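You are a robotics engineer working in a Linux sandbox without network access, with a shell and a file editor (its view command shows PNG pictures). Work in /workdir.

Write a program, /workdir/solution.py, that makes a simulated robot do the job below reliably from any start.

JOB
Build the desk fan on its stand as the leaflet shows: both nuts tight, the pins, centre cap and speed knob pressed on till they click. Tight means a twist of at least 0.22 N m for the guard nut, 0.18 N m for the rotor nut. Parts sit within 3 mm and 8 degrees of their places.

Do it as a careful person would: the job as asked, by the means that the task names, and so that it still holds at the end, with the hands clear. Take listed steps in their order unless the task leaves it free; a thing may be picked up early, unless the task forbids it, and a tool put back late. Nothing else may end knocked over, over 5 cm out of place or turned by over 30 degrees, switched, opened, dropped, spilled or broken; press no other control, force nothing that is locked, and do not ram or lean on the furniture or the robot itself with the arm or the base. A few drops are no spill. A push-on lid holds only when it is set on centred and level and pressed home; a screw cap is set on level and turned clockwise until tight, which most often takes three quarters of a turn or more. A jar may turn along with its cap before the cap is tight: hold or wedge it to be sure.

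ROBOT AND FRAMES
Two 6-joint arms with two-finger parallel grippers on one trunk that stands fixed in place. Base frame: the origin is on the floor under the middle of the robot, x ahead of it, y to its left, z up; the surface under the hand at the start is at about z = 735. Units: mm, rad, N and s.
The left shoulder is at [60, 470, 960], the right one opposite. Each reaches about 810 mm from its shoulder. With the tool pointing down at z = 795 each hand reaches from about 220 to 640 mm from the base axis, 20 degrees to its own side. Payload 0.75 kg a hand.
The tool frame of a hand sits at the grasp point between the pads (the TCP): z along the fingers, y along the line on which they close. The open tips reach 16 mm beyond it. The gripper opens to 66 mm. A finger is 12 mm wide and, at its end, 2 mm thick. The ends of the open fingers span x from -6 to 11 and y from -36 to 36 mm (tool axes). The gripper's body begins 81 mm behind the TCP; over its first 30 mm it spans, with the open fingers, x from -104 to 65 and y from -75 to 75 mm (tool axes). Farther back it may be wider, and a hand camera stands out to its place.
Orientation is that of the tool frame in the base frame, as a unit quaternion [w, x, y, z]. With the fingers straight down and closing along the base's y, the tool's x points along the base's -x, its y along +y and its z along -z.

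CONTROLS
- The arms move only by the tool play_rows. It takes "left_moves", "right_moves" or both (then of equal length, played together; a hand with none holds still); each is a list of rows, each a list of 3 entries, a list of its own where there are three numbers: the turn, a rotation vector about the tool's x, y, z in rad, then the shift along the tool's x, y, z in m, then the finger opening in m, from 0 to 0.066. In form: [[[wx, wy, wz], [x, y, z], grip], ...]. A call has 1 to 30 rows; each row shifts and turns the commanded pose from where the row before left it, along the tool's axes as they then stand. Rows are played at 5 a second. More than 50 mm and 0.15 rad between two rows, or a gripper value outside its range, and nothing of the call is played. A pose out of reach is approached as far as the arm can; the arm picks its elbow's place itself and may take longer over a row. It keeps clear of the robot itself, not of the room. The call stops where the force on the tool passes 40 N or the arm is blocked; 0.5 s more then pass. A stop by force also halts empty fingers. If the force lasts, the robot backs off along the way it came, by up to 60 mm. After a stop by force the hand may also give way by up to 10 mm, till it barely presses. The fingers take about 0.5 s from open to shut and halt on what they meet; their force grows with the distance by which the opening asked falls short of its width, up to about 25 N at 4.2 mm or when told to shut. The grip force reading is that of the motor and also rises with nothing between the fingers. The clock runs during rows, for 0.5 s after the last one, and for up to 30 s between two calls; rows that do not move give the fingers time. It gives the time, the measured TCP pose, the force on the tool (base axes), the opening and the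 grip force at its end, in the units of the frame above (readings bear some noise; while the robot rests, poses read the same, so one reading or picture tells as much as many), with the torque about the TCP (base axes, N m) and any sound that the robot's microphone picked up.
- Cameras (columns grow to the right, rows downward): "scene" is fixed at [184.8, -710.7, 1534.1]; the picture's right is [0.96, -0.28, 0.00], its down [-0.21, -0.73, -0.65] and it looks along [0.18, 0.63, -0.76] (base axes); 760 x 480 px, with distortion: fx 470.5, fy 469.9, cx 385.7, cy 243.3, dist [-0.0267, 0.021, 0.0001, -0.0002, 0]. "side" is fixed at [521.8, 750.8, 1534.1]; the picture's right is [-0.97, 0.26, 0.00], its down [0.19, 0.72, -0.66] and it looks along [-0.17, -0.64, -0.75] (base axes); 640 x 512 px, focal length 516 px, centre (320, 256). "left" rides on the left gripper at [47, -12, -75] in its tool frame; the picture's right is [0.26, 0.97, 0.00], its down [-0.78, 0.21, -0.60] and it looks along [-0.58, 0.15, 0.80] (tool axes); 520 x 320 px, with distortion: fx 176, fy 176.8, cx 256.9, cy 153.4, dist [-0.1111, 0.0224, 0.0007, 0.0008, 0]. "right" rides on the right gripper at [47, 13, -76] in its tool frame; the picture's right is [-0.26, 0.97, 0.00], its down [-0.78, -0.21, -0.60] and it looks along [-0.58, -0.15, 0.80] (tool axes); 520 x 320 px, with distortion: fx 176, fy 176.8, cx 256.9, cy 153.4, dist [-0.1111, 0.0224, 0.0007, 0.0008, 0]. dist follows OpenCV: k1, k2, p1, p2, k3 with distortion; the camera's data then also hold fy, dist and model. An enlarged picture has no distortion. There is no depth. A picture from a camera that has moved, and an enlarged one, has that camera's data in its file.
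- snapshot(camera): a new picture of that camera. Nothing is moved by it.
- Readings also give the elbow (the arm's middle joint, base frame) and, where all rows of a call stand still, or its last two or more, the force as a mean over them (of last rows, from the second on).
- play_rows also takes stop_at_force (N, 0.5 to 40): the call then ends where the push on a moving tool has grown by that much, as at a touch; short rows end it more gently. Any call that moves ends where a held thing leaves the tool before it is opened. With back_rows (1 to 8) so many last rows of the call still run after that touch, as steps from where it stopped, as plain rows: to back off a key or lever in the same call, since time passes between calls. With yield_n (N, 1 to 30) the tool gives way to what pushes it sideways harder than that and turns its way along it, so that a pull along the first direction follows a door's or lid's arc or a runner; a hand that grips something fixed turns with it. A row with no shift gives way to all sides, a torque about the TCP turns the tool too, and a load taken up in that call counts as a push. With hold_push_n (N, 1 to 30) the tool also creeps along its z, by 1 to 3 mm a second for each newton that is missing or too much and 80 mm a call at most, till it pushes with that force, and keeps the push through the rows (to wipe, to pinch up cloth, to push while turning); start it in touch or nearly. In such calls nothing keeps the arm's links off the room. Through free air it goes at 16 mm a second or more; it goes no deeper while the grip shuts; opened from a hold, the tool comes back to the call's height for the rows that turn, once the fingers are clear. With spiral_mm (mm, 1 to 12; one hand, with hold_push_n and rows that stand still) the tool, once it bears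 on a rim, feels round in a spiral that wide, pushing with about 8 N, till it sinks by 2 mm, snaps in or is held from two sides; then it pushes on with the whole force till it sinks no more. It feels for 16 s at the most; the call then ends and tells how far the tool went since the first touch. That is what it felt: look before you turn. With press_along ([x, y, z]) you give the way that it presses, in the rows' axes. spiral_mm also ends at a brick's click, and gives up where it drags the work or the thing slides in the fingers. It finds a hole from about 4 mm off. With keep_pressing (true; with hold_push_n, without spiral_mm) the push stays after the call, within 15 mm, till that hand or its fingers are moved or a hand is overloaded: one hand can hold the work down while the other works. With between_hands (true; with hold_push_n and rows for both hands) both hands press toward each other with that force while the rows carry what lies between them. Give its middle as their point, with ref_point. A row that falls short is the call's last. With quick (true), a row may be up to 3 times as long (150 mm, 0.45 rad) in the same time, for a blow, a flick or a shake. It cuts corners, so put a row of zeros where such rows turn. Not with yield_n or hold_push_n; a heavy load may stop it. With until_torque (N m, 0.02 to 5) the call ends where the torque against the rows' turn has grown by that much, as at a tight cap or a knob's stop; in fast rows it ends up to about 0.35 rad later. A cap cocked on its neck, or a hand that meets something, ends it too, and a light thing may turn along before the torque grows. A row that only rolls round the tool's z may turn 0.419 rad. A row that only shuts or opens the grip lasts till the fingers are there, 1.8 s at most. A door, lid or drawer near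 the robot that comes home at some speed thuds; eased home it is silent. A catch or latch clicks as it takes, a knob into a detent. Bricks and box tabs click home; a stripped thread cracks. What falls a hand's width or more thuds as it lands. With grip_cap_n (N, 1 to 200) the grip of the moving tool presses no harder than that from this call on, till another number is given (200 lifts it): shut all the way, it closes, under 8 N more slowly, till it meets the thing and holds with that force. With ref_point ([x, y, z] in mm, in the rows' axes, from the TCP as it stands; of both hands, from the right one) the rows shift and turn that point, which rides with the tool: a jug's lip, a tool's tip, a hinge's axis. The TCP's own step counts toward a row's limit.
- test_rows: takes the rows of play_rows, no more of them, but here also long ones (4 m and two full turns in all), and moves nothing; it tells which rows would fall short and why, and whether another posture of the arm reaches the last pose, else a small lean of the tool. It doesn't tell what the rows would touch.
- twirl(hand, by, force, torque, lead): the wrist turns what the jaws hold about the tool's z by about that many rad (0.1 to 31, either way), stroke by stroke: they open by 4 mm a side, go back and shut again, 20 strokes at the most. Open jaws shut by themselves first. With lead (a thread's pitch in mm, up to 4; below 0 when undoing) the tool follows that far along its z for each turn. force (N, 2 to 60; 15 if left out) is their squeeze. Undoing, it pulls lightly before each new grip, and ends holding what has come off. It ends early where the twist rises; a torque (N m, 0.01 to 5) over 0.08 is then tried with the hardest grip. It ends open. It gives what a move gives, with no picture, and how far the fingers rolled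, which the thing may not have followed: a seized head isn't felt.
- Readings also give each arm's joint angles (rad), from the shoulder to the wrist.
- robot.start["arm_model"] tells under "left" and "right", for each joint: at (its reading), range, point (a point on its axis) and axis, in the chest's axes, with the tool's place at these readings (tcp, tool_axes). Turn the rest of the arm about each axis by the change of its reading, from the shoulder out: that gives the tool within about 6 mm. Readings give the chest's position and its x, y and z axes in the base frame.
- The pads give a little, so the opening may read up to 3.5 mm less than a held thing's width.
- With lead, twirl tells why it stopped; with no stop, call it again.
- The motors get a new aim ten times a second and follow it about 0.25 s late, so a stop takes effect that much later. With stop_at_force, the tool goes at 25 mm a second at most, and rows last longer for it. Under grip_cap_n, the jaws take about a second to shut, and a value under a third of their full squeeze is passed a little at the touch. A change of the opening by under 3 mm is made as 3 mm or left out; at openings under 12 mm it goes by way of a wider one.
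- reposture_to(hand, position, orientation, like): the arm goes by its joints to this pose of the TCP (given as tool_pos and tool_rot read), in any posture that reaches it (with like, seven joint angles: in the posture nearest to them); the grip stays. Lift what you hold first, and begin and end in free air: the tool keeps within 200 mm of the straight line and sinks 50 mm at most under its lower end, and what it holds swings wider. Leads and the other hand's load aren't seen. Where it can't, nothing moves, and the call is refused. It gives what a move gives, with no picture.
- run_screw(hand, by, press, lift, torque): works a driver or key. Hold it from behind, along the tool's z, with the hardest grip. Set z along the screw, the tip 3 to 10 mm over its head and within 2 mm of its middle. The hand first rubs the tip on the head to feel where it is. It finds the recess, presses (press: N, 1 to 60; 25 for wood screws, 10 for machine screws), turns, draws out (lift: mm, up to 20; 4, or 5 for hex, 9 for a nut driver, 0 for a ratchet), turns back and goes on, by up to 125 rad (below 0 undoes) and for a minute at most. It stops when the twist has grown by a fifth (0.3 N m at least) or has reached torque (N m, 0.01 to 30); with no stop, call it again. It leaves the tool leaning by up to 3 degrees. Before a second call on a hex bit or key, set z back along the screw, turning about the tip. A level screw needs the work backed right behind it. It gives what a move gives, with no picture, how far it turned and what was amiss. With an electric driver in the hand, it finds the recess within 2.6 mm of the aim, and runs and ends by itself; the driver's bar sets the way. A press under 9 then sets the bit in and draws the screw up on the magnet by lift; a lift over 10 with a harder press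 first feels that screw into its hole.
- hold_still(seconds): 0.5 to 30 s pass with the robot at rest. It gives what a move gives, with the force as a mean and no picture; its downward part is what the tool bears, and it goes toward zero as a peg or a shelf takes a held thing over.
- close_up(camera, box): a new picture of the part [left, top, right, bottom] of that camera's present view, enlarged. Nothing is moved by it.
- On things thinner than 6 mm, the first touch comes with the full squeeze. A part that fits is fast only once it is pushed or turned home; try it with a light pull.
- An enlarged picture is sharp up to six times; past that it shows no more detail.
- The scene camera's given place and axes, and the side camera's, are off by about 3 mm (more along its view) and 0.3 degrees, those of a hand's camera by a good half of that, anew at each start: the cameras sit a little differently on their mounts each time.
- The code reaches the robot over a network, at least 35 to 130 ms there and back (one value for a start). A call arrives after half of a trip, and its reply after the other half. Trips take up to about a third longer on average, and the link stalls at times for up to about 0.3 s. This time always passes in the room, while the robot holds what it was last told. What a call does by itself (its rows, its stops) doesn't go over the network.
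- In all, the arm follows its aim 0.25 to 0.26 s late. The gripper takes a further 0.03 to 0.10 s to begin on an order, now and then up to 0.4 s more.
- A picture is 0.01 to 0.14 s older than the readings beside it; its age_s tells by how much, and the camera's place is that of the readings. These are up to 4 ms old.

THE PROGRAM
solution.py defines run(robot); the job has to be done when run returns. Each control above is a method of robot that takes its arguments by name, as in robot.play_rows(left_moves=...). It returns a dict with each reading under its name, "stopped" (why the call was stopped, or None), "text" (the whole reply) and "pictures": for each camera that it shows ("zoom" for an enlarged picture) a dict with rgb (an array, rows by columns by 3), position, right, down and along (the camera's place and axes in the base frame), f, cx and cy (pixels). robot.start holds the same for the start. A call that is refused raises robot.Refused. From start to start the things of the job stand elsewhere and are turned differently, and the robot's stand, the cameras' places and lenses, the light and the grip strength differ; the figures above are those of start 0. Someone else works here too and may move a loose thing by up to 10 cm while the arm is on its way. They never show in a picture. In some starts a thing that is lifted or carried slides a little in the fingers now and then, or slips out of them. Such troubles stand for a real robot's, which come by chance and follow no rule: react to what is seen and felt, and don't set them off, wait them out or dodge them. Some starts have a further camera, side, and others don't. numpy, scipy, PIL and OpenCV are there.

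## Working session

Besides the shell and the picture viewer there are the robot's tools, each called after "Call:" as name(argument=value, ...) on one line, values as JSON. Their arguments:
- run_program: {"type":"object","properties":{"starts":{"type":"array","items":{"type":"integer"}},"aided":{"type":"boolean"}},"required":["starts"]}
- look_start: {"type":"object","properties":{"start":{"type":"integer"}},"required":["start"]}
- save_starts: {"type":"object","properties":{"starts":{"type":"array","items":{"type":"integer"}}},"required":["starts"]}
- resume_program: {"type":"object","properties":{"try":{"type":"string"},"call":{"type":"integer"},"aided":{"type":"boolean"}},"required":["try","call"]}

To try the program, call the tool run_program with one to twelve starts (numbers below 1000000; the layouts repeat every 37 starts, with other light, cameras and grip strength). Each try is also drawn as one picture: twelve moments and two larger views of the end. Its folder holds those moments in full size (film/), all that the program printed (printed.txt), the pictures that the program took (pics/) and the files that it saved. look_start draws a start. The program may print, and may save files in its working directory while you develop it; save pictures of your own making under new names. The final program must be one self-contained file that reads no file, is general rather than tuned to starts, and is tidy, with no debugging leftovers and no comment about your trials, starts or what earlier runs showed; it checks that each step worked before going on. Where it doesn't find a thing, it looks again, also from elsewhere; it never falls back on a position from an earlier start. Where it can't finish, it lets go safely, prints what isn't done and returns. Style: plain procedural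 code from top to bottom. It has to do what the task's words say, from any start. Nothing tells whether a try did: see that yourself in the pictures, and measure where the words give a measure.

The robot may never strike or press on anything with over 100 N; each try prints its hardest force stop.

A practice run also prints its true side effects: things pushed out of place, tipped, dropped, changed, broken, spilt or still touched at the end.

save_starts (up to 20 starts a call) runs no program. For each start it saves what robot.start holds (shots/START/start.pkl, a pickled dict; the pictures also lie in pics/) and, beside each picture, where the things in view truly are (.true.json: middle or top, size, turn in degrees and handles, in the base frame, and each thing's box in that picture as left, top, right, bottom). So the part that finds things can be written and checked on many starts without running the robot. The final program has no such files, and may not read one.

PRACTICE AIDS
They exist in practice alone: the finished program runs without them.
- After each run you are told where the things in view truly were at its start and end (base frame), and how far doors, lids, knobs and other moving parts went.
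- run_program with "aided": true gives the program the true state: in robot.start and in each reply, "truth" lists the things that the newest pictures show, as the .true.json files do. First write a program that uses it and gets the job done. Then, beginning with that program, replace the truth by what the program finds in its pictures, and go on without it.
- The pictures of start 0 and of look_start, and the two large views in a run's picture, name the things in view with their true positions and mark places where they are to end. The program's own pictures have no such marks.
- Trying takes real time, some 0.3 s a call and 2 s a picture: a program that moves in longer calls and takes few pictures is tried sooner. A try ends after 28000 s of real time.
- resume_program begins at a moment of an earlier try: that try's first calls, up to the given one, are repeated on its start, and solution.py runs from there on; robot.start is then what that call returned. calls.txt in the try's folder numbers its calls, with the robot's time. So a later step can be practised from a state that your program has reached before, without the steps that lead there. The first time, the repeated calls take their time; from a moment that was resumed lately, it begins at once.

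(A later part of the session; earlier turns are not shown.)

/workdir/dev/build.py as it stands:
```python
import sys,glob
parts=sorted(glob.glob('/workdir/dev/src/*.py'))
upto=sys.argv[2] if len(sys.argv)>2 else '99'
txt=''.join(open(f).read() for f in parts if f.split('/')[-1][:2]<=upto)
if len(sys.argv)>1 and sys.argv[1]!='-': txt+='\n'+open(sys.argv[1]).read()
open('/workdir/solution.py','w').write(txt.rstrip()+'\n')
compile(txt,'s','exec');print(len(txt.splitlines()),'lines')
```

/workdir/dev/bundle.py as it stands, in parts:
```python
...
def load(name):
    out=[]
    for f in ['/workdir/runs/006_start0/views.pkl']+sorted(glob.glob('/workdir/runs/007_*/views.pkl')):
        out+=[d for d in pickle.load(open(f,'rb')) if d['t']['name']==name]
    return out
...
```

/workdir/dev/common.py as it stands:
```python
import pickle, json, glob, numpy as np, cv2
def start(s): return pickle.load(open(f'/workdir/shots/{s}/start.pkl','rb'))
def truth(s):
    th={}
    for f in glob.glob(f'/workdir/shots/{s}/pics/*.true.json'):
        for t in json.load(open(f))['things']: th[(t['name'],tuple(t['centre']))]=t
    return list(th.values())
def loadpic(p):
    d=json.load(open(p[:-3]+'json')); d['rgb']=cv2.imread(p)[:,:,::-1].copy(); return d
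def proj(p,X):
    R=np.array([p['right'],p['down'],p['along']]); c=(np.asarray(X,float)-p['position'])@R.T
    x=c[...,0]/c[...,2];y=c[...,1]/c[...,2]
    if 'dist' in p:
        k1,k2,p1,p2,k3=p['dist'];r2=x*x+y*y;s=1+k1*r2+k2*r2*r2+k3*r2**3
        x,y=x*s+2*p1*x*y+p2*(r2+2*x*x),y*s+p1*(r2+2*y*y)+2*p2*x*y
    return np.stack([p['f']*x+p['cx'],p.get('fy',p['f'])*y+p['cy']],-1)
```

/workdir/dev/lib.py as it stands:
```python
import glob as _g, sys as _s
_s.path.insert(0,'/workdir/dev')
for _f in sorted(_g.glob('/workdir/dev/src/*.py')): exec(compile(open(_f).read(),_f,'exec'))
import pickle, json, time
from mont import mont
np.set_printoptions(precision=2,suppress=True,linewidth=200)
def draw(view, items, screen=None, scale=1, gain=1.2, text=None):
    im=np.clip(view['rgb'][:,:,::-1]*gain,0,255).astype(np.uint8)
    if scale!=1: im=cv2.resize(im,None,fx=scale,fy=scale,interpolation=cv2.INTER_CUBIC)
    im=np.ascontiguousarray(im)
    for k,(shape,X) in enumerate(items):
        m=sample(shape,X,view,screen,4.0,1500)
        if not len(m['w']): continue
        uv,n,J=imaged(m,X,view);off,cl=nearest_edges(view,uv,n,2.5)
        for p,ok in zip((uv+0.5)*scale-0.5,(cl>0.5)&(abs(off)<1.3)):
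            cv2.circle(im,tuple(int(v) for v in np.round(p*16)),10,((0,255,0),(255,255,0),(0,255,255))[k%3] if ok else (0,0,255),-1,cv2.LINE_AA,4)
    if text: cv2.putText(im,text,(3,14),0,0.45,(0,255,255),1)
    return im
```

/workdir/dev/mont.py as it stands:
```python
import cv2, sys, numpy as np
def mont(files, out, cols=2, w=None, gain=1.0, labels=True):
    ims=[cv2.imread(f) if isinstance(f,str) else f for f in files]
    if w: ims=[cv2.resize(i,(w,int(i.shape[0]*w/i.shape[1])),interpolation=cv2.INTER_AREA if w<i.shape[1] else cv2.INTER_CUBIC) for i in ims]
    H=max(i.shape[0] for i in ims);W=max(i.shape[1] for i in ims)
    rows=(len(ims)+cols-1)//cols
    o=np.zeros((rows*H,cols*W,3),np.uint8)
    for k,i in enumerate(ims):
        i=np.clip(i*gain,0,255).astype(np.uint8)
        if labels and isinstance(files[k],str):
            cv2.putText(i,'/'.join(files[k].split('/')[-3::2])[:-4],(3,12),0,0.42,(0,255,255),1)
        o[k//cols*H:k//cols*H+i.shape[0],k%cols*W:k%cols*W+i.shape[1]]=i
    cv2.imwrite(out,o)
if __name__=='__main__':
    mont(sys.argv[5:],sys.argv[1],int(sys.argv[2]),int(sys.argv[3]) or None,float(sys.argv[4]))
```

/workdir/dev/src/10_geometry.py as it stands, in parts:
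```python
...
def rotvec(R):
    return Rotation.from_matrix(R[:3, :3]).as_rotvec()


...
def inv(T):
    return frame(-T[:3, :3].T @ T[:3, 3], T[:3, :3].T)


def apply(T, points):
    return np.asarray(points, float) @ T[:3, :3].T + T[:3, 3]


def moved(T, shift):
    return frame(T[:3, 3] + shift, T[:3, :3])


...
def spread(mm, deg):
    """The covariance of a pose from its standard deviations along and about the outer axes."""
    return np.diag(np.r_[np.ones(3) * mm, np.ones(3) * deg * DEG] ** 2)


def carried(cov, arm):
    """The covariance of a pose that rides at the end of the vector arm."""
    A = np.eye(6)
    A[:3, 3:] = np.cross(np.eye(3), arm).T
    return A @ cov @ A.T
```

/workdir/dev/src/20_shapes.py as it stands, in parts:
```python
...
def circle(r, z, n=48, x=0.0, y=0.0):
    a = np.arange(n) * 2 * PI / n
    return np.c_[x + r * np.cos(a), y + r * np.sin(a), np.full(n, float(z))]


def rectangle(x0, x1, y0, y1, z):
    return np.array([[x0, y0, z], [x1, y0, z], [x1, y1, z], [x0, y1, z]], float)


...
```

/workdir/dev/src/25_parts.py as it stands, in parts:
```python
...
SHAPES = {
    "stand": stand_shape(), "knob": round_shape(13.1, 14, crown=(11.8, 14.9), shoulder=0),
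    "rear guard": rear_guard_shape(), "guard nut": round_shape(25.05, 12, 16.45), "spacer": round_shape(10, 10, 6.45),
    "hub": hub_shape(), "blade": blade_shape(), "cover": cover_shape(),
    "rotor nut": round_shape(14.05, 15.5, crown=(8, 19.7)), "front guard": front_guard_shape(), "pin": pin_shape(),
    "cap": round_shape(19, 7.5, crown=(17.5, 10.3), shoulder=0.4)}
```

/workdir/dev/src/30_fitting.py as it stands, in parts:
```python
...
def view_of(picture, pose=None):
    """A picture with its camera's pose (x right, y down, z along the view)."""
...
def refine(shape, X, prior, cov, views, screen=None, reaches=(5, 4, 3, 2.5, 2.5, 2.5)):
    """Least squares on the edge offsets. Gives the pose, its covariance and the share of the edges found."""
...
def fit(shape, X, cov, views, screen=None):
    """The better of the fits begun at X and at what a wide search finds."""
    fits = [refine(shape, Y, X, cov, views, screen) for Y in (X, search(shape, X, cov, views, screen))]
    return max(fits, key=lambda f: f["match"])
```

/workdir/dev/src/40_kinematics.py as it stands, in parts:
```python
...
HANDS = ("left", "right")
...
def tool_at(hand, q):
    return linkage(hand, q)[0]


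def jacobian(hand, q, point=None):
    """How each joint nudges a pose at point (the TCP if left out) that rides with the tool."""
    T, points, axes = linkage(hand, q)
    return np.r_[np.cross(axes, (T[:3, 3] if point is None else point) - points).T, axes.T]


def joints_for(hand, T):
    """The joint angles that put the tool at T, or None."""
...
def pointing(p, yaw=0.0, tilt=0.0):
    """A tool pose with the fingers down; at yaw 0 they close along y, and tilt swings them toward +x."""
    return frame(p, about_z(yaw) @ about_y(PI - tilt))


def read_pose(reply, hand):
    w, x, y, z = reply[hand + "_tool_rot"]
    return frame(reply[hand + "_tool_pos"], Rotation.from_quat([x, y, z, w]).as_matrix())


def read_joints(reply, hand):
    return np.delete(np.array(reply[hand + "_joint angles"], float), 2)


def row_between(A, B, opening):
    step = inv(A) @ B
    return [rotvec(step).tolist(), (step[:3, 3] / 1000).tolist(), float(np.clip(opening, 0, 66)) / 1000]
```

Call:
run_program(starts=[13,14], aided=true)

```text
start 13: the program crashed; ended at 0 s after 1 calls; force stops 0; side effects: none; picture: runs/009_start13/film.png
truly, at the start (base frame, mm): fan stand middle [358.0, 96.0, 818.0], turned 87.0 degrees; rear guard middle [538.0, 321.0, 757.0], turned -102.0 degrees; brass spacer middle [498.0, -29.0, 740.0], turned -123.0 degrees; rotor hub middle [345.0, 282.0, 744.0], turned -91.0 degrees; fan blade middle [342.0, -193.0, 748.0], turned 2.0 degrees; fan blade middle [626.0, 114.0, 748.0], turned -40.0 degrees; fan blade middle [623.0, 26.0, 748.0], turned -11.0 degrees; fan blade middle [535.0, 103.0, 748.0], turned 125.0 degrees; hub cover middle [499.0, 492.0, 742.0], turned 29.0 degrees; front guard middle [528.0, -160.0, 768.0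], turned -93.0 degrees; guard nut middle [362.0, 497.0, 741.0], turned -154.0 degrees; rotor nut middle [282.0, 585.0, 745.0], turned 39.0 degrees; guard pin middle [338.0, -75.0, 742.0], turned -160.0 degrees; guard pin middle [281.0, -96.0, 742.0], turned 105.0 degrees; guard pin middle [400.0, -19.0, 742.0], turned 93.0 degrees; guard pin middle [558.0, -335.0, 742.0], turned 126.0 degrees
truly, at the end (base frame, mm): fan stand middle [358.0, 96.0, 818.0], turned 87.0 degrees; rear guard middle [538.0, 321.0, 757.0], turned -102.0 degrees; brass spacer middle [498.0, -29.0, 740.0], turned -123.0 degrees; rotor hub middle [345.0, 282.0, 744.0], turned -91.0 degrees; fan blade middle [342.0, -193.0, 748.0], turned 2.0 degrees; fan blade middle [626.0, 114.0, 748.0], turned -40.0 degrees; fan blade middle [623.0, 26.0, 748.0], turned -11.0 degrees; fan blade middle [535.0, 103.0, 748.0], turned 125.0 degrees; hub cover middle [499.0, 492.0, 742.0], turned 29.0 degrees; front guard middle [528.0, -160.0, 768.0], turned -93.0 degrees; guard nut middle [362.0, 497.0, 741.0], turned -154.0 degrees; rotor nut middle [282.0, 585.0, 745.0], turned 39.0 degrees; guard pin middle [338.0, -75.0, 742.0], turned -160.0 degrees; guard pin middle [281.0, -96.0, 742.0], turned 105.0 degrees; guard pin middle [400.0, -19.0, 742.0], turned 93.0 degrees; guard pin middle [558.0, -335.0, 742.0], turned 126.0 degrees
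Traceback (most recent call last):
  File "solution.py", line 567, in run
    robot.play_rows(**{o+'_moves':[row_between(P[i],P[i+1],66) for i in range(14)]})
    ~~~~~~~~~~~~~~~^^^^^^^^^^^^^^^^^^^^^^^^^^^^^^^^^^^^^^^^^^^^^^^^^^^^^^^^^^^^^^^^^
Refused: row 1 steps farther than a row can; nothing moved

start 14: the program ran to its end; ended at 115 s after 141 calls; force stops 0; side effects: none; picture: runs/009_start14/film.png
truly, at the start (base frame, mm): fan stand middle [435.0, -72.0, 818.0], turned -169.0 degrees; rear guard middle [526.0, 201.0, 757.0], turned -90.0 degrees; brass spacer middle [346.0, 127.0, 740.0], turned -104.0 degrees; rotor hub middle [294.0, -119.0, 744.0], turned 173.0 degrees; fan blade middle [303.0, -264.0, 748.0], turned -90.0 degrees; fan blade middle [579.0, -115.0, 748.0], turned -3.0 degrees; fan blade middle [249.0, -371.0, 748.0], turned 118.0 degrees; fan blade middle [578.0, -432.0, 748.0], turned -33.0 degrees; hub cover middle [448.0, 376.0, 742.0], turned 18.0 degrees; front guard middle [485.0, -290.0, 768.0], turned -90.0 degrees; guard nut middle [297.0, 56.0, 741.0], turned -83.0 degrees; rotor nut middle [304.0, 116.0, 745.0], turned -3.0 degrees; guard pin middle [430.0, -465.0, 742.0], turned 138.0 degrees; guard pin middle [234.0, -230.0, 742.0], turned 158.0 degrees; guard pin middle [230.0, -143.0, 742.0], turned -105.0 degrees; guard pin middle [329.0, -380.0, 742.0], turned 49.0 degrees
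truly, at the end (base frame, mm): fan stand middle [435.0, -72.0, 818.0], turned -169.0 degrees; rear guard middle [526.0, 201.0, 757.0], turned -90.0 degrees; brass spacer middle [346.0, 127.0, 740.0], turned -104.0 degrees; rotor hub middle [294.0, -119.0, 744.0], turned 173.0 degrees; fan blade middle [303.0, -264.0, 748.0], turned -90.0 degrees; fan blade middle [579.0, -115.0, 748.0], turned -3.0 degrees; fan blade middle [249.0, -371.0, 748.0], turned 118.0 degrees; fan blade middle [578.0, -432.0, 748.0], turned -33.0 degrees; hub cover middle [448.0, 376.0, 742.0], turned 18.0 degrees; front guard middle [485.0, -290.0, 768.0], turned -90.0 degrees; guard nut middle [297.0, 56.0, 741.0], turned -83.0 degrees; rotor nut middle [304.0, 116.0, 745.0], turned -3.0 degrees; guard pin middle [430.0, -465.0, 742.0], turned 138.0 degrees; guard pin middle [234.0, -230.0, 742.0], turned 158.0 degrees; guard pin middle [230.0, -143.0, 742.0], turned -105.0 degrees; guard pin middle [329.0, -380.0, 742.0], turned 49.0 degrees
right 0 [ 7.61204912e-01  6.44124104e-01  1.00628007e+00 -7.64686288e-33
  1.49118848e+00 -3.94214372e-18]
```

```bash
cd /workdir/dev; export OMP_NUM_THREADS=1 OPENBLAS_NUM_THREADS=1; python -c "import matplotlib" 2>&1 | tail -1; cat > a1.py <<'E'
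from lib import *
h,X,log=pickle.load(open(sys.argv[1] if 0 else '/workdir/runs/009_start14/log.pkl','rb'))
c=np.array([e['c'] for e in log]);q=np.array([e['q'] for e in log])
tau=np.array([jacobian(h,e['q']).T@np.r_[e['F'][:3],e['F'][3:]*1000]/1000 for e in log])
for j in range(6):
    A=np.c_[c[:,j]-q[:,j],np.ones(len(q))];k=np.linalg.lstsq(A,tau[:,j],rcond=None)[0];print(j,'kp,off',k,'res',(tau[:,j]-A@k).std().round(3),'res rad',((tau[:,j]-A@k).std()/k[0]).round(4))
# true poses
Y=X;tq=[]
for e in log:
    if 'pic' in e:
        v=view_of(e['pic']);
        f=fit(SHAPES['stand'],X,carried(spread(5,2.5),X[:3,3]-e['T'][:3,3]),[v]) if not tq else refine(SHAPES['stand'],Y,Y,spread(3,1.5),[v])
        Y=f['pose'];e['Tt']=X@inv(Y)@e['T'];tq.append(f['match']);e['Y']=Y
print(np.percentile(tq,[0,50]))
np.set_printoptions(precision=1)
q0=c[0]
for e in log[1:]:
    s=''
    if 'Y' in e: s=' shaft seen at '+str((apply(e['Y'],[0,0,150])-apply(X,[0,0,150])).round(2))+' tcp err '+str((e['T'][:3,3]-tool_at(h,e['c'])[:3,3]))
    if e['tag']=='stair':
        if 'Y' in e: print(e['tag'],((e['c']-q0)*1000)[[0,3]],(e['c']-e['q'])*1000,s)
    else: print(e['tag'],(e['c']-e['q'])*1000,s)
mont([draw(view_of(e['pic']),[(SHAPES['stand'],e['Y'])]) for e in log if 'Y' in e][::27],'/workdir/view/a.png',2)
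E
python a1.py
```

```text
ModuleNotFoundError: No module named 'matplotlib'
0 kp,off [-34.95  -0.03] res 0.3 res rad -0.0086
1 kp,off [-52.28  -0.57] res 1.037 res rad -0.0198
2 kp,off [-86.49   0.87] res 2.043 res rad -0.0236
3 kp,off [-26.31   0.11] res 0.134 res rad -0.0051
4 kp,off [-145.17   -1.4 ] res 1.299 res rad -0.0089
5 kp,off [-2.94 -0.  ] res 0.024 res rad -0.0083
[0.74 0.79]
stair [4. 8.] [1.2 0.1 8.3 8.  2.2 3. ]  shaft seen at [-3.   6.3  0.8] tcp err [ 2.6 -0.3  3.4]
stair [ 8. 16.] [ 1.2 -3.9 12.3  7.  -9.8 -0. ]  shaft seen at [-3.2  6.2  0.6] tcp err [ 2.  -1.6  2.3]
stair [12. 24.] [ 0.2 -3.9 13.3 12.  -4.8  1. ]  shaft seen at [-3.2  5.9  0.4] tcp err [ 2.7 -0.4  2.5]
stair [16. 32.] [ 2.2 -2.9 17.3  8.  -3.8  1. ]  shaft seen at [-3.1  5.8  0.6] tcp err [3.9 0.1 3.7]
stair [20. 40.] [-0.8 -3.9 14.3 10.  -6.8  3. ]  shaft seen at [-3.1  5.7  0. ] tcp err [2.3 0.1 2.5]
stair [16. 32.] [-2.8 -9.9 10.3  1.  -8.8 -3. ]  shaft seen at [-3.   5.7  0. ] tcp err [-0.8  0.7 -1.2]
stair [12. 24.] [ -1.8 -13.9   7.3   0.   -8.8  -7. ]  shaft seen at [-3.   5.8  0.1] tcp err [-1.   0.4 -4.5]
stair [ 8. 16.] [ -3.8 -15.9   5.3   4.  -10.8  -5. ]  shaft seen at [-2.9  5.5  0.4] tcp err [-2.3 -0.3 -6.7]
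stair [4. 8.] [ -4.8 -19.9   8.3   5.  -13.8  -1. ]  shaft seen at [-3.   5.8  0.5] tcp err [-2.1 -0.6 -7.9]
stair [ 0. -0.] [ -2.8 -23.9   8.3   2.   -2.8  -3. ]  shaft seen at [-3.1  5.8  0.7] tcp err [ -0.6   0.9 -10. ]
stair [-4. -8.] [ -3.8 -26.9   9.3   2.   -3.8  -1. ]  shaft seen at [-3.2  5.7  0.9] tcp err [ -0.5   1.1 -11.1]
stair [ -8. -16.] [ -2.8 -30.9  12.3   3.  -11.8  -6. ]  shaft seen at [-3.4  5.6  0.9] tcp err [ -1.1   0.2 -11.6]
stair [-12. -24.] [ -0.8 -30.9  10.3   0.  -14.8   2. ]  shaft seen at [-3.4  5.7  1. ] tcp err [ -1.1  -0.7 -12.7]
stair [-16. -32.] [ -3.8 -32.9   9.3   1.  -17.8  -4. ]  shaft seen at [-3.6  5.7  0.9] tcp err [ -2.6  -0.2 -14.5]
stair [-20. -40.] [ -3.8 -33.9  10.3   2.  -12.8  -2. ]  shaft seen at [-3.5  5.5  1.6] tcp err [ -2.3   0.8 -14.5]
stair [-16. -32.] [  0.2 -24.9  13.3   6.   -4.8  -2. ]  shaft seen at [-3.6  5.7  1.7] tcp err [ 1.8  0.2 -8.4]
stair [-12. -24.] [  2.2 -20.9   6.3   6.    1.2   6. ]  shaft seen at [-3.6  5.7  1.6] tcp err [ 2.6 -1.  -8.4]
stair [ -8. -16.] [  1.2 -14.9   8.3  10.   -1.8   1. ]  shaft seen at [-3.7  5.9  1.1] tcp err [ 2.9 -1.3 -5.1]
stair [-4. -8.] [  3.2 -10.9  12.3   6.   -5.8  -1. ]  shaft seen at [-3.6  6.   1.2] tcp err [ 2.9 -1.5 -1.3]
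stair [ 0. -0.] [ 0.2 -6.9  9.3  7.  -0.8  2. ]  shaft seen at [-3.5  6.1  0.9] tcp err [ 2.1 -0.2 -0.1]
stair [4. 8.] [ 2.2 -2.9 12.3  5.  -4.8 -1. ]  shaft seen at [-3.2  6.1  0.9] tcp err [ 3.  -0.9  2.7]
stair [ 8. 16.] [ 1.2  1.1 14.3  9.  -2.8  2. ]  shaft seen at [-3.1  6.1  0.6] tcp err [ 3.4 -0.3  4.5]
stair [12. 24.] [ 0.2 -1.9 13.3 10.  -9.8 -2. ]  shaft seen at [-3.1  6.   0.5] tcp err [ 2.  -1.4  3.2]
stair [16. 32.] [ 2.2  2.1 15.3  6.  -1.8  2. ]  shaft seen at [-3.   6.   0.6] tcp err [3.6 0.6 5.5]
stair [20. 40.] [ 1.2 -0.9 12.3  9.  -2.8  5. ]  shaft seen at [-3.1  5.9  0.1] tcp err [ 3.4 -0.4  3.7]
stair [16. 32.] [ -2.8  -7.9  10.3   1.  -12.8  -3. ]  shaft seen at [-2.9  5.7 -0.1] tcp err [-1.3 -0.  -0.8]
stair [12. 24.] [ -4.8 -11.9   7.3   3.   -4.8  -9. ]  shaft seen at [-3.1  5.6  0.3] tcp err [-1.   1.3 -3.1]
stair [ 8. 16.] [ -3.8 -15.9   5.3   4.   -9.8  -1. ]  shaft seen at [-3.   5.7  0.3] tcp err [-1.8 -0.3 -6. ]
stair [4. 8.] [ -2.8 -18.9  13.3   3.  -15.8  -4. ]  shaft seen at [-3.   5.9  0.4] tcp err [-1.2 -0.  -5.5]
stair [ 0. -0.] [ -1.8 -22.9   9.3   2.   -9.8  -2. ]  shaft seen at [-2.9  5.7  0.5] tcp err [-0.6 -0.2 -8.3]
dither0 [ -0.5 -24.2   8.7   4.   -8.2   1.6]  shaft seen at [-3.   5.8  0.8] tcp err [ 0.6 -0.8 -8.9]
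dither1 [ -0.8 -13.4  11.2   4.3  -4.    0.4]  shaft seen at [-3.2  5.9  0.9] tcp err [ 1.   0.5 -2.6]
dither2 [  3.  -19.1  10.8   2.7 -11.3  -1.2]  shaft seen at [-3.4  5.8  1.4] tcp err [ 1.3 -1.7 -6.4]
dither0 [ -0.7  -8.5  21.    4.7 -11.5   1.5]  shaft seen at [-3.1  6.1  0.7] tcp err [1.4 1.  2.2]
dither1 [ -0.8 -17.9  15.8   2.8 -10.4   0.2]  shaft seen at [-3.1  5.9  0.9] tcp err [ 0.8  0.5 -4. ]
dither2 [ -0.9 -21.   16.7   5.4  -7.7  -5.4]  shaft seen at [-3.4  5.8  0.9] tcp err [ 1.5  0.2 -5.5]
dither0 [ -1.3 -18.2  14.1   5.9 -10.4  -1.9]  shaft seen at [-3.2  5.8  1.2] tcp err [ 0.5 -0.  -5.7]
dither1 [ -0.3  -9.1  17.9   3.9 -14.2  -1.4]  shaft seen at [-3.3  6.1  0.4] tcp err [ 0.9 -0.2  0.2]
dither2 [ -0.8 -12.7  16.9   3.9  -9.9  -5.4]  shaft seen at [-3.1  6.   0.4] tcp err [ 1.3  0.5 -1.3]
dither0 [ -0.7 -21.9  12.6   4.   -7.7   0.4]  shaft seen at [-3.3  5.7  1.2] tcp err [ 0.4 -0.1 -7.1]
dither1 [  0.8 -21.6   7.7   4.   -9.5   0.4]  shaft seen at [-3.   5.8  0.7] tcp err [ 0.1 -1.9 -9.4]
dither2 [  2.  -16.7  21.6   4.  -12.3  -2.2]  shaft seen at [-3.   5.8  0.4] tcp err [ 2.6 -0.6 -2.3]
dither0 [  0.2 -32.1  22.5   5.8 -12.4  -0.6]  shaft seen at [-3.2  5.8  0.5] tcp err [  1.4   0.2 -10. ]
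dither1 [  0.7  -9.9  17.2   3.7 -13.6   1.1]  shaft seen at [-3.2  5.6  0.7] tcp err [ 1.6 -0.3  0.7]
dither2 [  3.4 -23.6  17.1   3.9  -7.4  -0.1]  shaft seen at [-3.4  5.4  0.9] tcp err [ 2.8 -0.5 -6.3]
dither0 [ -0.7 -14.1  14.    1.6  -5.3  -3.7]  shaft seen at [-3.3  5.7  0.6] tcp err [ 1.3  0.6 -2.2]
dither1 [ -1.2 -26.7  11.9   5.   -4.8  -2.1]  shaft seen at [-3.4  5.8  0.6] tcp err [ 0.8  0.2 -9.9]
dither2 [  2.6 -22.6  11.    8.2  -6.9  -0.8]  shaft seen at [-3.5  5.6  1. ] tcp err [ 1.8 -1.4 -8.6]
dither0 [  0.7 -12.   21.5   4.1 -19.6  -1. ]  shaft seen at [-3.4  5.8  0.9] tcp err [ 1.4 -0.6  1. ]
dither1 [  0.1 -23.5  13.5   4.3 -11.4  -0.4]  shaft seen at [-3.2  5.9  0.6] tcp err [ 0.3 -0.5 -7.7]
dither2 [-0.9 -8.4 12.   4.7 -4.2 -5.7]  shaft seen at [-3.2  6.1  0.4] tcp err [ 1.5  0.1 -0.8]
dither0 [ -2.  -14.3  12.6   5.7 -13.2  -2.3]  shaft seen at [-3.2  5.8  1. ] tcp err [-0.3 -0.3 -3.3]
dither1 [ -1.2 -12.7  16.1   5.4 -12.8  -2.5]  shaft seen at [-3.1  6.   0.2] tcp err [ 0.7  0.3 -1.2]
dither2 [  0.6 -17.6   9.7   6.2  -2.1  -5.2]  shaft seen at [-3.2  5.4  1.4] tcp err [ 1.7 -0.5 -5.7]
```

```bash
cd /workdir/dev; export OMP_NUM_THREADS=1 OPENBLAS_NUM_THREADS=1; cat > plot.py <<'E'
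import cv2,numpy as np
def plot(series,w=420,h=260,title='',xy=False):
    im=np.full((h,w,3),255,np.uint8);cols=[(200,0,0),(0,0,220),(0,150,0),(150,0,150),(0,130,200),(90,90,90)]
    S=[(np.asarray(s[0],float),np.asarray(s[1],float)) if xy else (np.arange(len(s)),np.asarray(s,float)) for s in series]
    x0=min(np.nanmin(s[0]) for s in S);x1=max(np.nanmax(s[0]) for s in S);y0=min(np.nanmin(s[1]) for s in S);y1=max(np.nanmax(s[1]) for s in S)
    for k,(x,y) in enumerate(S):
        P=np.c_[8+(x-x0)/(x1-x0+1e-9)*(w-16),h-16-(y-y0)/(y1-y0+1e-9)*(h-36)];P=P[~np.isnan(P).any(1)].astype(np.int32)
        cv2.polylines(im,[P],False,cols[k%6],1,cv2.LINE_AA)
        for p in P: cv2.circle(im,tuple(map(int,p)),2,cols[k%6],-1)
    cv2.putText(im,'%s y %.3g..%.3g x %.3g..%.3g'%(title,y0,y1,x0,x1),(4,13),0,0.42,(0,0,0),1);cv2.rectangle(im,(0,0),(w-1,h-1),(0,0,0))
    return im
E
cat > a2.py <<'E'
from lib import *
from plot import plot
h,X,log=pickle.load(open('/workdir/runs/009_start14/log.pkl','rb'))
log=log[:61]
c=np.array([e['c'] for e in log]);q=np.array([e['q'] for e in log])
tau=np.array([-jacobian(h,e['q']).T@np.r_[e['F'][:3],e['F'][3:]*1000]/1000 for e in log])
mont([plot([(c[:,j]-c[0,j])*1000,(q[:,j]-c[0,j])*1000],title='j%d c,q'%j,w=330,h=220) for j in range(6)]+[plot([tau[:,j]],title='tau%d'%j,w=330,h=220) for j in range(6)],'/workdir/view/a.png',6)
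E
python a2.py
```

```text
(no output)
```

View /workdir/view/a.png

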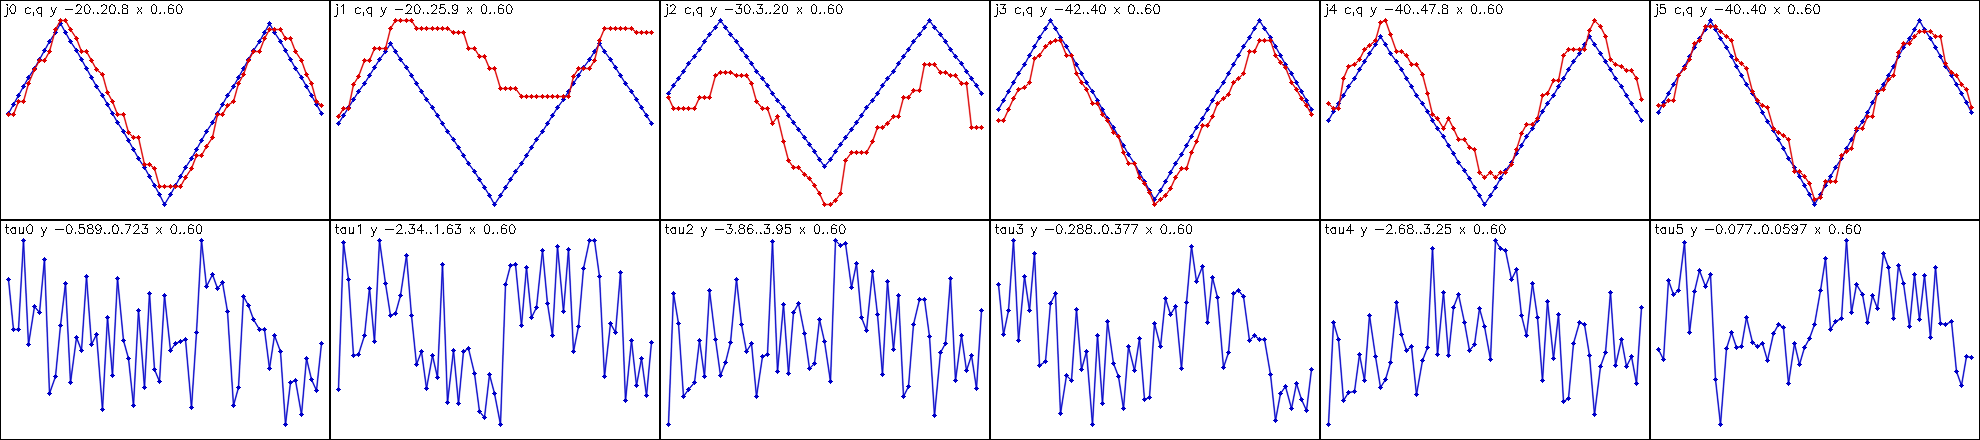

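```bash
cd /workdir/dev; cat > exp/base.py <<'E'
import pickle, traceback
LOG=[];CM={};QM={}
def xplay(robot,h,qs,tag='',g=66,**kw):
    rows=[]
    for q in qs:
        n=1
        while True:
            P=[CM[h]]+[tool_at(h,QM[h]+(q-QM[h])*i/n) for i in range(1,n+1)]
            rr=[row_between(P[i],P[i+1],g) for i in range(n)]
            if all(norm(r[0])<0.145 and norm(r[1])<0.045 for r in rr): break
            n+=1
        rows+=rr;CM[h]=P[-1];QM[h]=q.copy()
    for i in range(0,len(rows),30): r=robot.play_rows(**{h+'_moves':rows[i:i+30]},**kw)
    LOG.append(dict(tag=tag,c=QM[h].copy(),q=read_joints(r,h),T=read_pose(r,h),F=np.r_[r[h+'_force'],r[h+'_torque']],t=r['time'],st=r['stopped'],text=r['text']))
    return r
def run(robot):
    for h in HANDS: CM[h]=read_pose(robot.start,h);QM[h]=joints_for(h,CM[h])
    try: main(robot)
    except Exception: print(traceback.format_exc()[-600:])
    pickle.dump(LOG,open('log.pkl','wb'))
E
cat > exp/e2.py <<'E'
def main(robot):
    h='right'
    xplay(robot,'left',[joints_for('left',pointing([250,500,1000]))])
    T0=pointing([400,-100,960],0.8);q0=joints_for(h,T0)
    xplay(robot,h,[q0],'go');E=np.eye(6)
    for i in range(6): xplay(robot,h,[q0],'A')
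    for j in (2,4,1):
        for k in list(range(1,21))+list(range(19,-11,-1)): xplay(robot,h,[q0+E[j]*k*0.001*(2 if j==1 else 1)],'B%d'%j)
        xplay(robot,h,[q0],'go')
    for k in list(range(1,21))+list(range(19,-11,-1)): xplay(robot,h,[joints_for(h,moved(T0,[k*0.3,0,0]))],'D')
    for s in (1,-1):
        for i in range(6): xplay(robot,h,[q0+s*0.045*np.array([1,1,-1,1,1,-1]),q0+s*0.045*np.array([1,1,-1,1,1,-1]),q0],'E%d'%s)
    for s in (1,-1):
        for i in range(6): xplay(robot,h,[q0+s*a*0.045*np.array([1,1,-1,1,1,-1]) for a in (1,1,.75,.5,.25,0)],'F%d'%s)
E
cat exp/base.py exp/e2.py > exp/cur.py; python build.py exp/cur.py
```

```text
583 lines
```

Call:
run_program(starts=[14], aided=true)

```text
start 14: the program ran to its end; ended at 212 s after 235 calls; force stops 0; side effects: none; picture: runs/010_start14/film.png
truly, at the start (base frame, mm): fan stand middle [435.0, -72.0, 818.0], turned -169.0 degrees; rear guard middle [526.0, 201.0, 757.0], turned -90.0 degrees; brass spacer middle [346.0, 127.0, 740.0], turned -104.0 degrees; rotor hub middle [294.0, -119.0, 744.0], turned 173.0 degrees; fan blade middle [303.0, -264.0, 748.0], turned -90.0 degrees; fan blade middle [579.0, -115.0, 748.0], turned -3.0 degrees; fan blade middle [249.0, -371.0, 748.0], turned 118.0 degrees; fan blade middle [578.0, -432.0, 748.0], turned -33.0 degrees; hub cover middle [448.0, 376.0, 742.0], turned 18.0 degrees; front guard middle [485.0, -290.0, 768.0], turned -90.0 degrees; guard nut middle [297.0, 56.0, 741.0], turned -83.0 degrees; rotor nut middle [304.0, 116.0, 745.0], turned -3.0 degrees; guard pin middle [430.0, -465.0, 742.0], turned 138.0 degrees; guard pin middle [234.0, -230.0, 742.0], turned 158.0 degrees; guard pin middle [230.0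, -143.0, 742.0], turned -105.0 degrees; guard pin middle [329.0, -380.0, 742.0], turned 49.0 degrees
truly, at the end (base frame, mm): fan stand middle [435.0, -72.0, 818.0], turned -169.0 degrees; rear guard middle [526.0, 201.0, 757.0], turned -90.0 degrees; brass spacer middle [346.0, 127.0, 740.0], turned -104.0 degrees; rotor hub middle [294.0, -119.0, 744.0], turned 173.0 degrees; fan blade middle [303.0, -264.0, 748.0], turned -90.0 degrees; fan blade middle [579.0, -115.0, 748.0], turned -3.0 degrees; fan blade middle [249.0, -371.0, 748.0], turned 118.0 degrees; fan blade middle [578.0, -432.0, 748.0], turned -33.0 degrees; hub cover middle [448.0, 376.0, 742.0], turned 18.0 degrees; front guard middle [485.0, -290.0, 768.0], turned -90.0 degrees; guard nut middle [297.0, 56.0, 741.0], turned -83.0 degrees; rotor nut middle [304.0, 116.0, 745.0], turned -3.0 degrees; guard pin middle [430.0, -465.0, 742.0], turned 138.0 degrees; guard pin middle [234.0, -230.0, 742.0], turned 158.0 degrees; guard pin middle [230.0, -143.0, 742.0], turned -105.0 degrees; guard pin middle [329.0, -380.0, 742.0], turned 49.0 degrees
```

```bash
cd /workdir/dev; export OMP_NUM_THREADS=1 OPENBLAS_NUM_THREADS=1; cat > a2.py <<'E'
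from lib import *
from plot import plot
log=pickle.load(open('/workdir/runs/010_start14/log.pkl','rb'));q0=log[1]['c'];T0=tool_at('right',q0)
ims=[]
for tag in ('B2','B4','B1','D'):
    L=[e for e in log if e['tag']==tag]
    c=np.array([e['c'] for e in L])-q0;q=np.array([e['q'] for e in L])-q0
    ims+=[plot([c[:,j]*1000,q[:,j]*1000],title=tag+' j%d'%j,w=270,h=170) for j in range(6)]
    ims.append(plot(list(np.array([e['T'][:3,3]-T0[:3,3] for e in L]).T),title='xyz',w=270,h=170))
mont(ims,'/workdir/view/a.png',7)
np.set_printoptions(precision=1)
for e in log:
    if e['tag'][:1] in ('A','E','F'): print(e['tag'],(e['q']-q0)*1000,e['T'][:3,3]-T0[:3,3],e['F'][:3],e['t'])
E
python a2.py
```

```text
A [ 1.4  4.3 -7.1 -5.  10.2  5.4] [-0.3 -0.2  0.9] [-8.9 -8.6 -3.2] 5.4
A [ 1.4  4.3 -9.1 -5.  10.2  5.4] [-0.2 -0.1  1. ] [-8.4 -8.5 -3.7] 6.2
A [ 1.4  4.3 -9.1 -5.  10.2  5.4] [-0.2 -0.1  1.1] [-8.7 -9.2 -1.7] 7.0
A [ 1.4  4.3 -9.1 -5.  10.2  5.4] [-0.1  0.   1.1] [-6.7 -8.  -1.6] 7.8
A [  1.4   6.3 -11.1  -5.   10.2   5.4] [0.  0.  1.2] [-7.1 -7.8 -1.9] 8.7
A [  1.4   6.3 -11.1  -5.   10.2   5.4] [0.1 0.1 1.2] [-7.  -6.9 -2.2] 9.5
E1 [-1.6 23.3 -7.1 -7.   7.2 -1.6] [ 1.7 -1.7 -9.2] [11.2 11.7  1.8] 176.6
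E1 [ 1.4 27.3 -6.1 -7.   3.2  7.4] [  0.4   0.3 -10.9] [11.1 11.6  1.5] 177.8
E1 [-1.6 25.3 -6.1 -7.   1.2 -1.6] [  2.   -1.4 -10.6] [11.7 12.4  1. ] 179.0
E1 [ -1.6  30.3 -14.1  -7.    8.2  -3.6] [ 2.9 -0.7 -9.9] [12.1 10.8  0.7] 180.2
E1 [ -1.6  28.3 -16.1  -2.   12.2  -3.6] [ 1.9 -0.8 -9.4] [11.3 11.1  1.5] 181.4
E1 [ -3.6  28.3 -14.1  -7.   10.2  -3.6] [ 2.7 -1.4 -9.6] [10.  10.8  1.5] 182.6
E-1 [  3.4  -6.7   6.9 -10.   -3.8   3.4] [ 0.1 -1.5  1.2] [-9.6 -8.4 -3.4] 183.8
E-1 [  1.4  -0.7  -2.1 -12.    0.2   5.4] [ 1.2 -0.7  2.2] [-8.8 -9.  -3.3] 185.0
E-1 [  5.4  -4.7   2.9 -12.   -3.8   7.4] [-0.2  0.   1.7] [ -9.8 -10.2  -3.5] 186.2
E-1 [ 3.4 -2.7  4.9 -9.   3.2  3.4] [-1.1 -1.7  0.7] [-9.4 -9.5 -3. ] 187.5
E-1 [  1.4  -9.7  18.9  -9.  -10.8   2.4] [-1.1 -2.3 -0.4] [-8.7 -9.7 -3.7] 188.7
E-1 [  3.4  -7.7  16.9  -7.  -10.8   5.4] [-1.1 -1.7 -0.3] [-9.3 -8.9 -3.9] 189.9
F1 [ 5.4 21.3 -2.1 -3.   0.2  3.4] [-1.2  1.3 -9.3] [10.4 12.3  2.2] 191.7
F1 [ 3.4 23.3 -4.1 -2.   0.2 -3.6] [-0.4  0.6 -9.7] [10.3 11.1  0.9] 193.5
F1 [ 3.4 25.3 -9.1 -5.   7.2  2.4] [-0.6  0.6 -9.5] [10.6 12.5  2.2] 195.3
F1 [  5.4  30.3 -19.1  -5.   14.2  -1.6] [ 0.1  1.7 -8.8] [11.8 12.   2.1] 197.1
F1 [  1.4  30.3 -16.1  -7.   10.2   0.4] [ 1.   0.6 -9.6] [11.3 10.3  1. ] 198.9
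F1 [  3.4  37.3 -25.1  -3.   14.2  -4.6] [  1.4   2.1 -10.8] [ 9.8 11.1  1.2] 200.8
F-1 [ -0.6  -6.7  11.9 -14.   -5.8   3.4] [ 1.1 -3.6  0.4] [-8.4 -9.4 -3.6] 202.6
F-1 [  1.4  -4.7   6.9 -12.   -3.8   7.4] [ 1.1 -2.1  1.4] [-6.7 -6.1 -1.9] 204.4
F-1 [  3.4  -0.7  -0.1 -14.    3.2   7.4] [ 0.8 -1.8  0.6] [-7.6 -9.5 -2.1] 206.3
F-1 [ -1.6  -4.7   7.9 -10.   -6.8   2.4] [ 1.8 -3.   0.2] [-6.6 -7.8 -1.6] 208.1
F-1 [ -1.6   0.3  -0.1 -10.    5.2   5.4] [ 1.6 -3.1  0.6] [ -8.8 -10.3  -3.3] 209.9
F-1 [-3.6 -2.7  9.9 -7.  -8.8  2.4] [ 1.8 -2.9 -0.4] [-9.  -9.2 -1.5] 211.8
```

View /workdir/view/a.png

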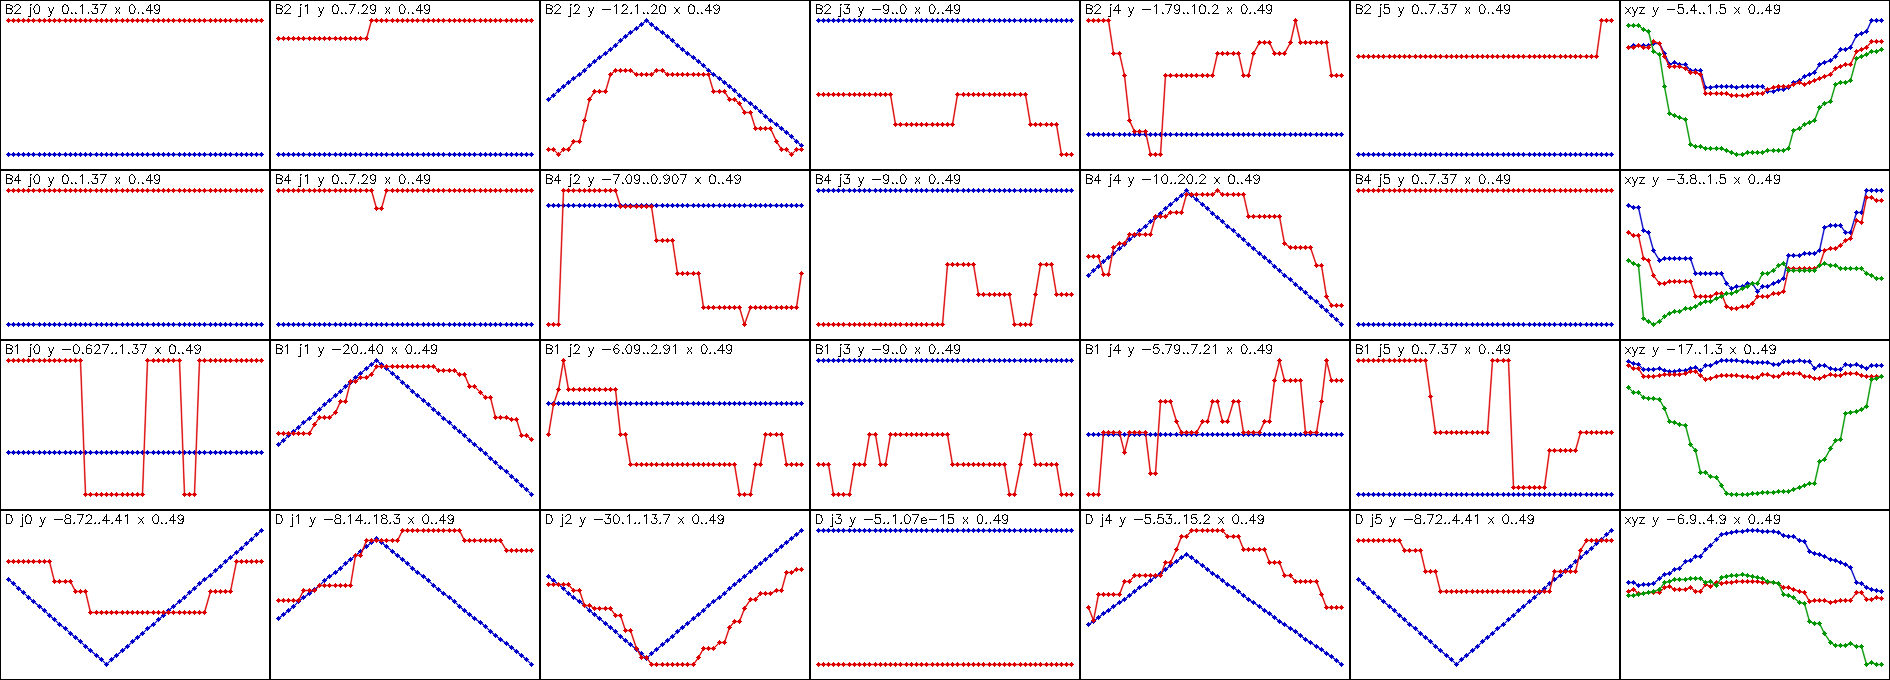

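```bash
cd /workdir/dev; export OMP_NUM_THREADS=1 OPENBLAS_NUM_THREADS=1; python - <<'E'
from lib import *
np.set_printoptions(precision=6)
D=pickle.load(open('/workdir/runs/007_start13/views.pkl','rb'))
d=[d for d in D if d['cam']=='left'][0]
for p in (d['pic'],d['full'],D[0]['pic']): print({k:v for k,v in p.items() if k!='rgb'})
from common import start
st=start(13);print(st['left_tool_rot'],st['left_tool_pos']);print({k:v for k,v in st['pictures']['scene'].items() if k!='rgb'})
for d in D:
    if d['cam']=='left': print((inv(d['T'])@view_of(d['full'])['pose'])[:3,3],rotvec(inv(d['T'])@view_of(d['full'])['pose']))
G=pickle.load(open('/workdir/runs/007_start13/grip.pkl','rb'))
mont([g['pics'][k]['rgb'][:,:,::-1] for g in G[:3] for k in (0,1)]+[G[0]['own']['rgb'][:,:,::-1],G[2]['own']['rgb'][:,:,::-1]],'/workdir/view/a.png',4,480,1.6)
E
```

```text
{'position': array([ 351. ,  126.8, 1028.3]), 'right': array([ 0.6419, -0.7647,  0.0561]), 'down': array([-0.7245, -0.5808,  0.3712]), 'along': array([-0.2513, -0.2789, -0.9269]), 'f': 472.5, 'cx': 274.1, 'cy': 226.6, 'age_s': 0.025}
{'position': array([ 351. ,  126.8, 1028.3]), 'right': array([ 0.642 , -0.7646,  0.056 ]), 'down': array([-0.7244, -0.5809,  0.3712]), 'along': array([-0.2513, -0.2789, -0.9269]), 'f': 176.0, 'cx': 256.9, 'cy': 153.4, 'fy': 176.8, 'dist': array([-0.1111,  0.0224,  0.0007,  0.0008,  0.    ]), 'model': 'radial', 'age_s': 0.048}
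{'position': array([  35. ,  911. , 1416.1]), 'right': array([-0.8598, -0.5107,  0.    ]), 'down': array([-0.3257,  0.5484, -0.7702]), 'along': array([ 0.3933, -0.6622, -0.6378]), 'f': 2912.2, 'cx': -168.8, 'cy': 522.6, 'age_s': 0.033}
[-0.006, 0.001, 1.0, 0.003] [349.3, 331.8, 1095.4]
{'position': array([  35. ,  911. , 1416.1]), 'right': array([-0.8598, -0.5107,  0.    ]), 'down': array([-0.3257,  0.5484, -0.7702]), 'along': array([ 0.3933, -0.6622, -0.6378]), 'f': 488.8, 'cx': 385.7, 'cy': 243.3, 'fy': 488.1, 'dist': array([-0.0267,  0.021 ,  0.0001, -0.0002,  0.    ]), 'model': 'radial', 'age_s': 0.026}
[ 47.762229 -11.769693 -76.506103] [-0.545263 -0.420215  1.26487 ]
[ 47.762229 -11.769693 -76.506103] [-0.545263 -0.420215  1.26487 ]
[ 47.239384 -11.577637 -76.739618] [-0.544038 -0.419916  1.267634]
[ 47.239384 -11.577637 -76.739618] [-0.544038 -0.419916  1.267634]
[ 46.130269 -12.406238 -76.455108] [-0.542312 -0.417692  1.267414]
[ 46.130269 -12.406238 -76.455108] [-0.542312 -0.417692  1.267414]
[ 46.809121 -12.968354 -76.651145] [-0.541671 -0.417075  1.264301]
[ 46.809121 -12.968354 -76.651145] [-0.541671 -0.417075  1.264301]
[ 47.428119 -13.411672 -76.498827] [-0.544887 -0.417481  1.267155]
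[ 47.428119 -13.411672 -76.498827] [-0.544887 -0.417481  1.267155]
[ 48.200333 -13.008093 -76.180624] [-0.544589 -0.417097  1.265654]
[ 48.200333 -13.008093 -76.180624] [-0.544589 -0.417097  1.265654]
```

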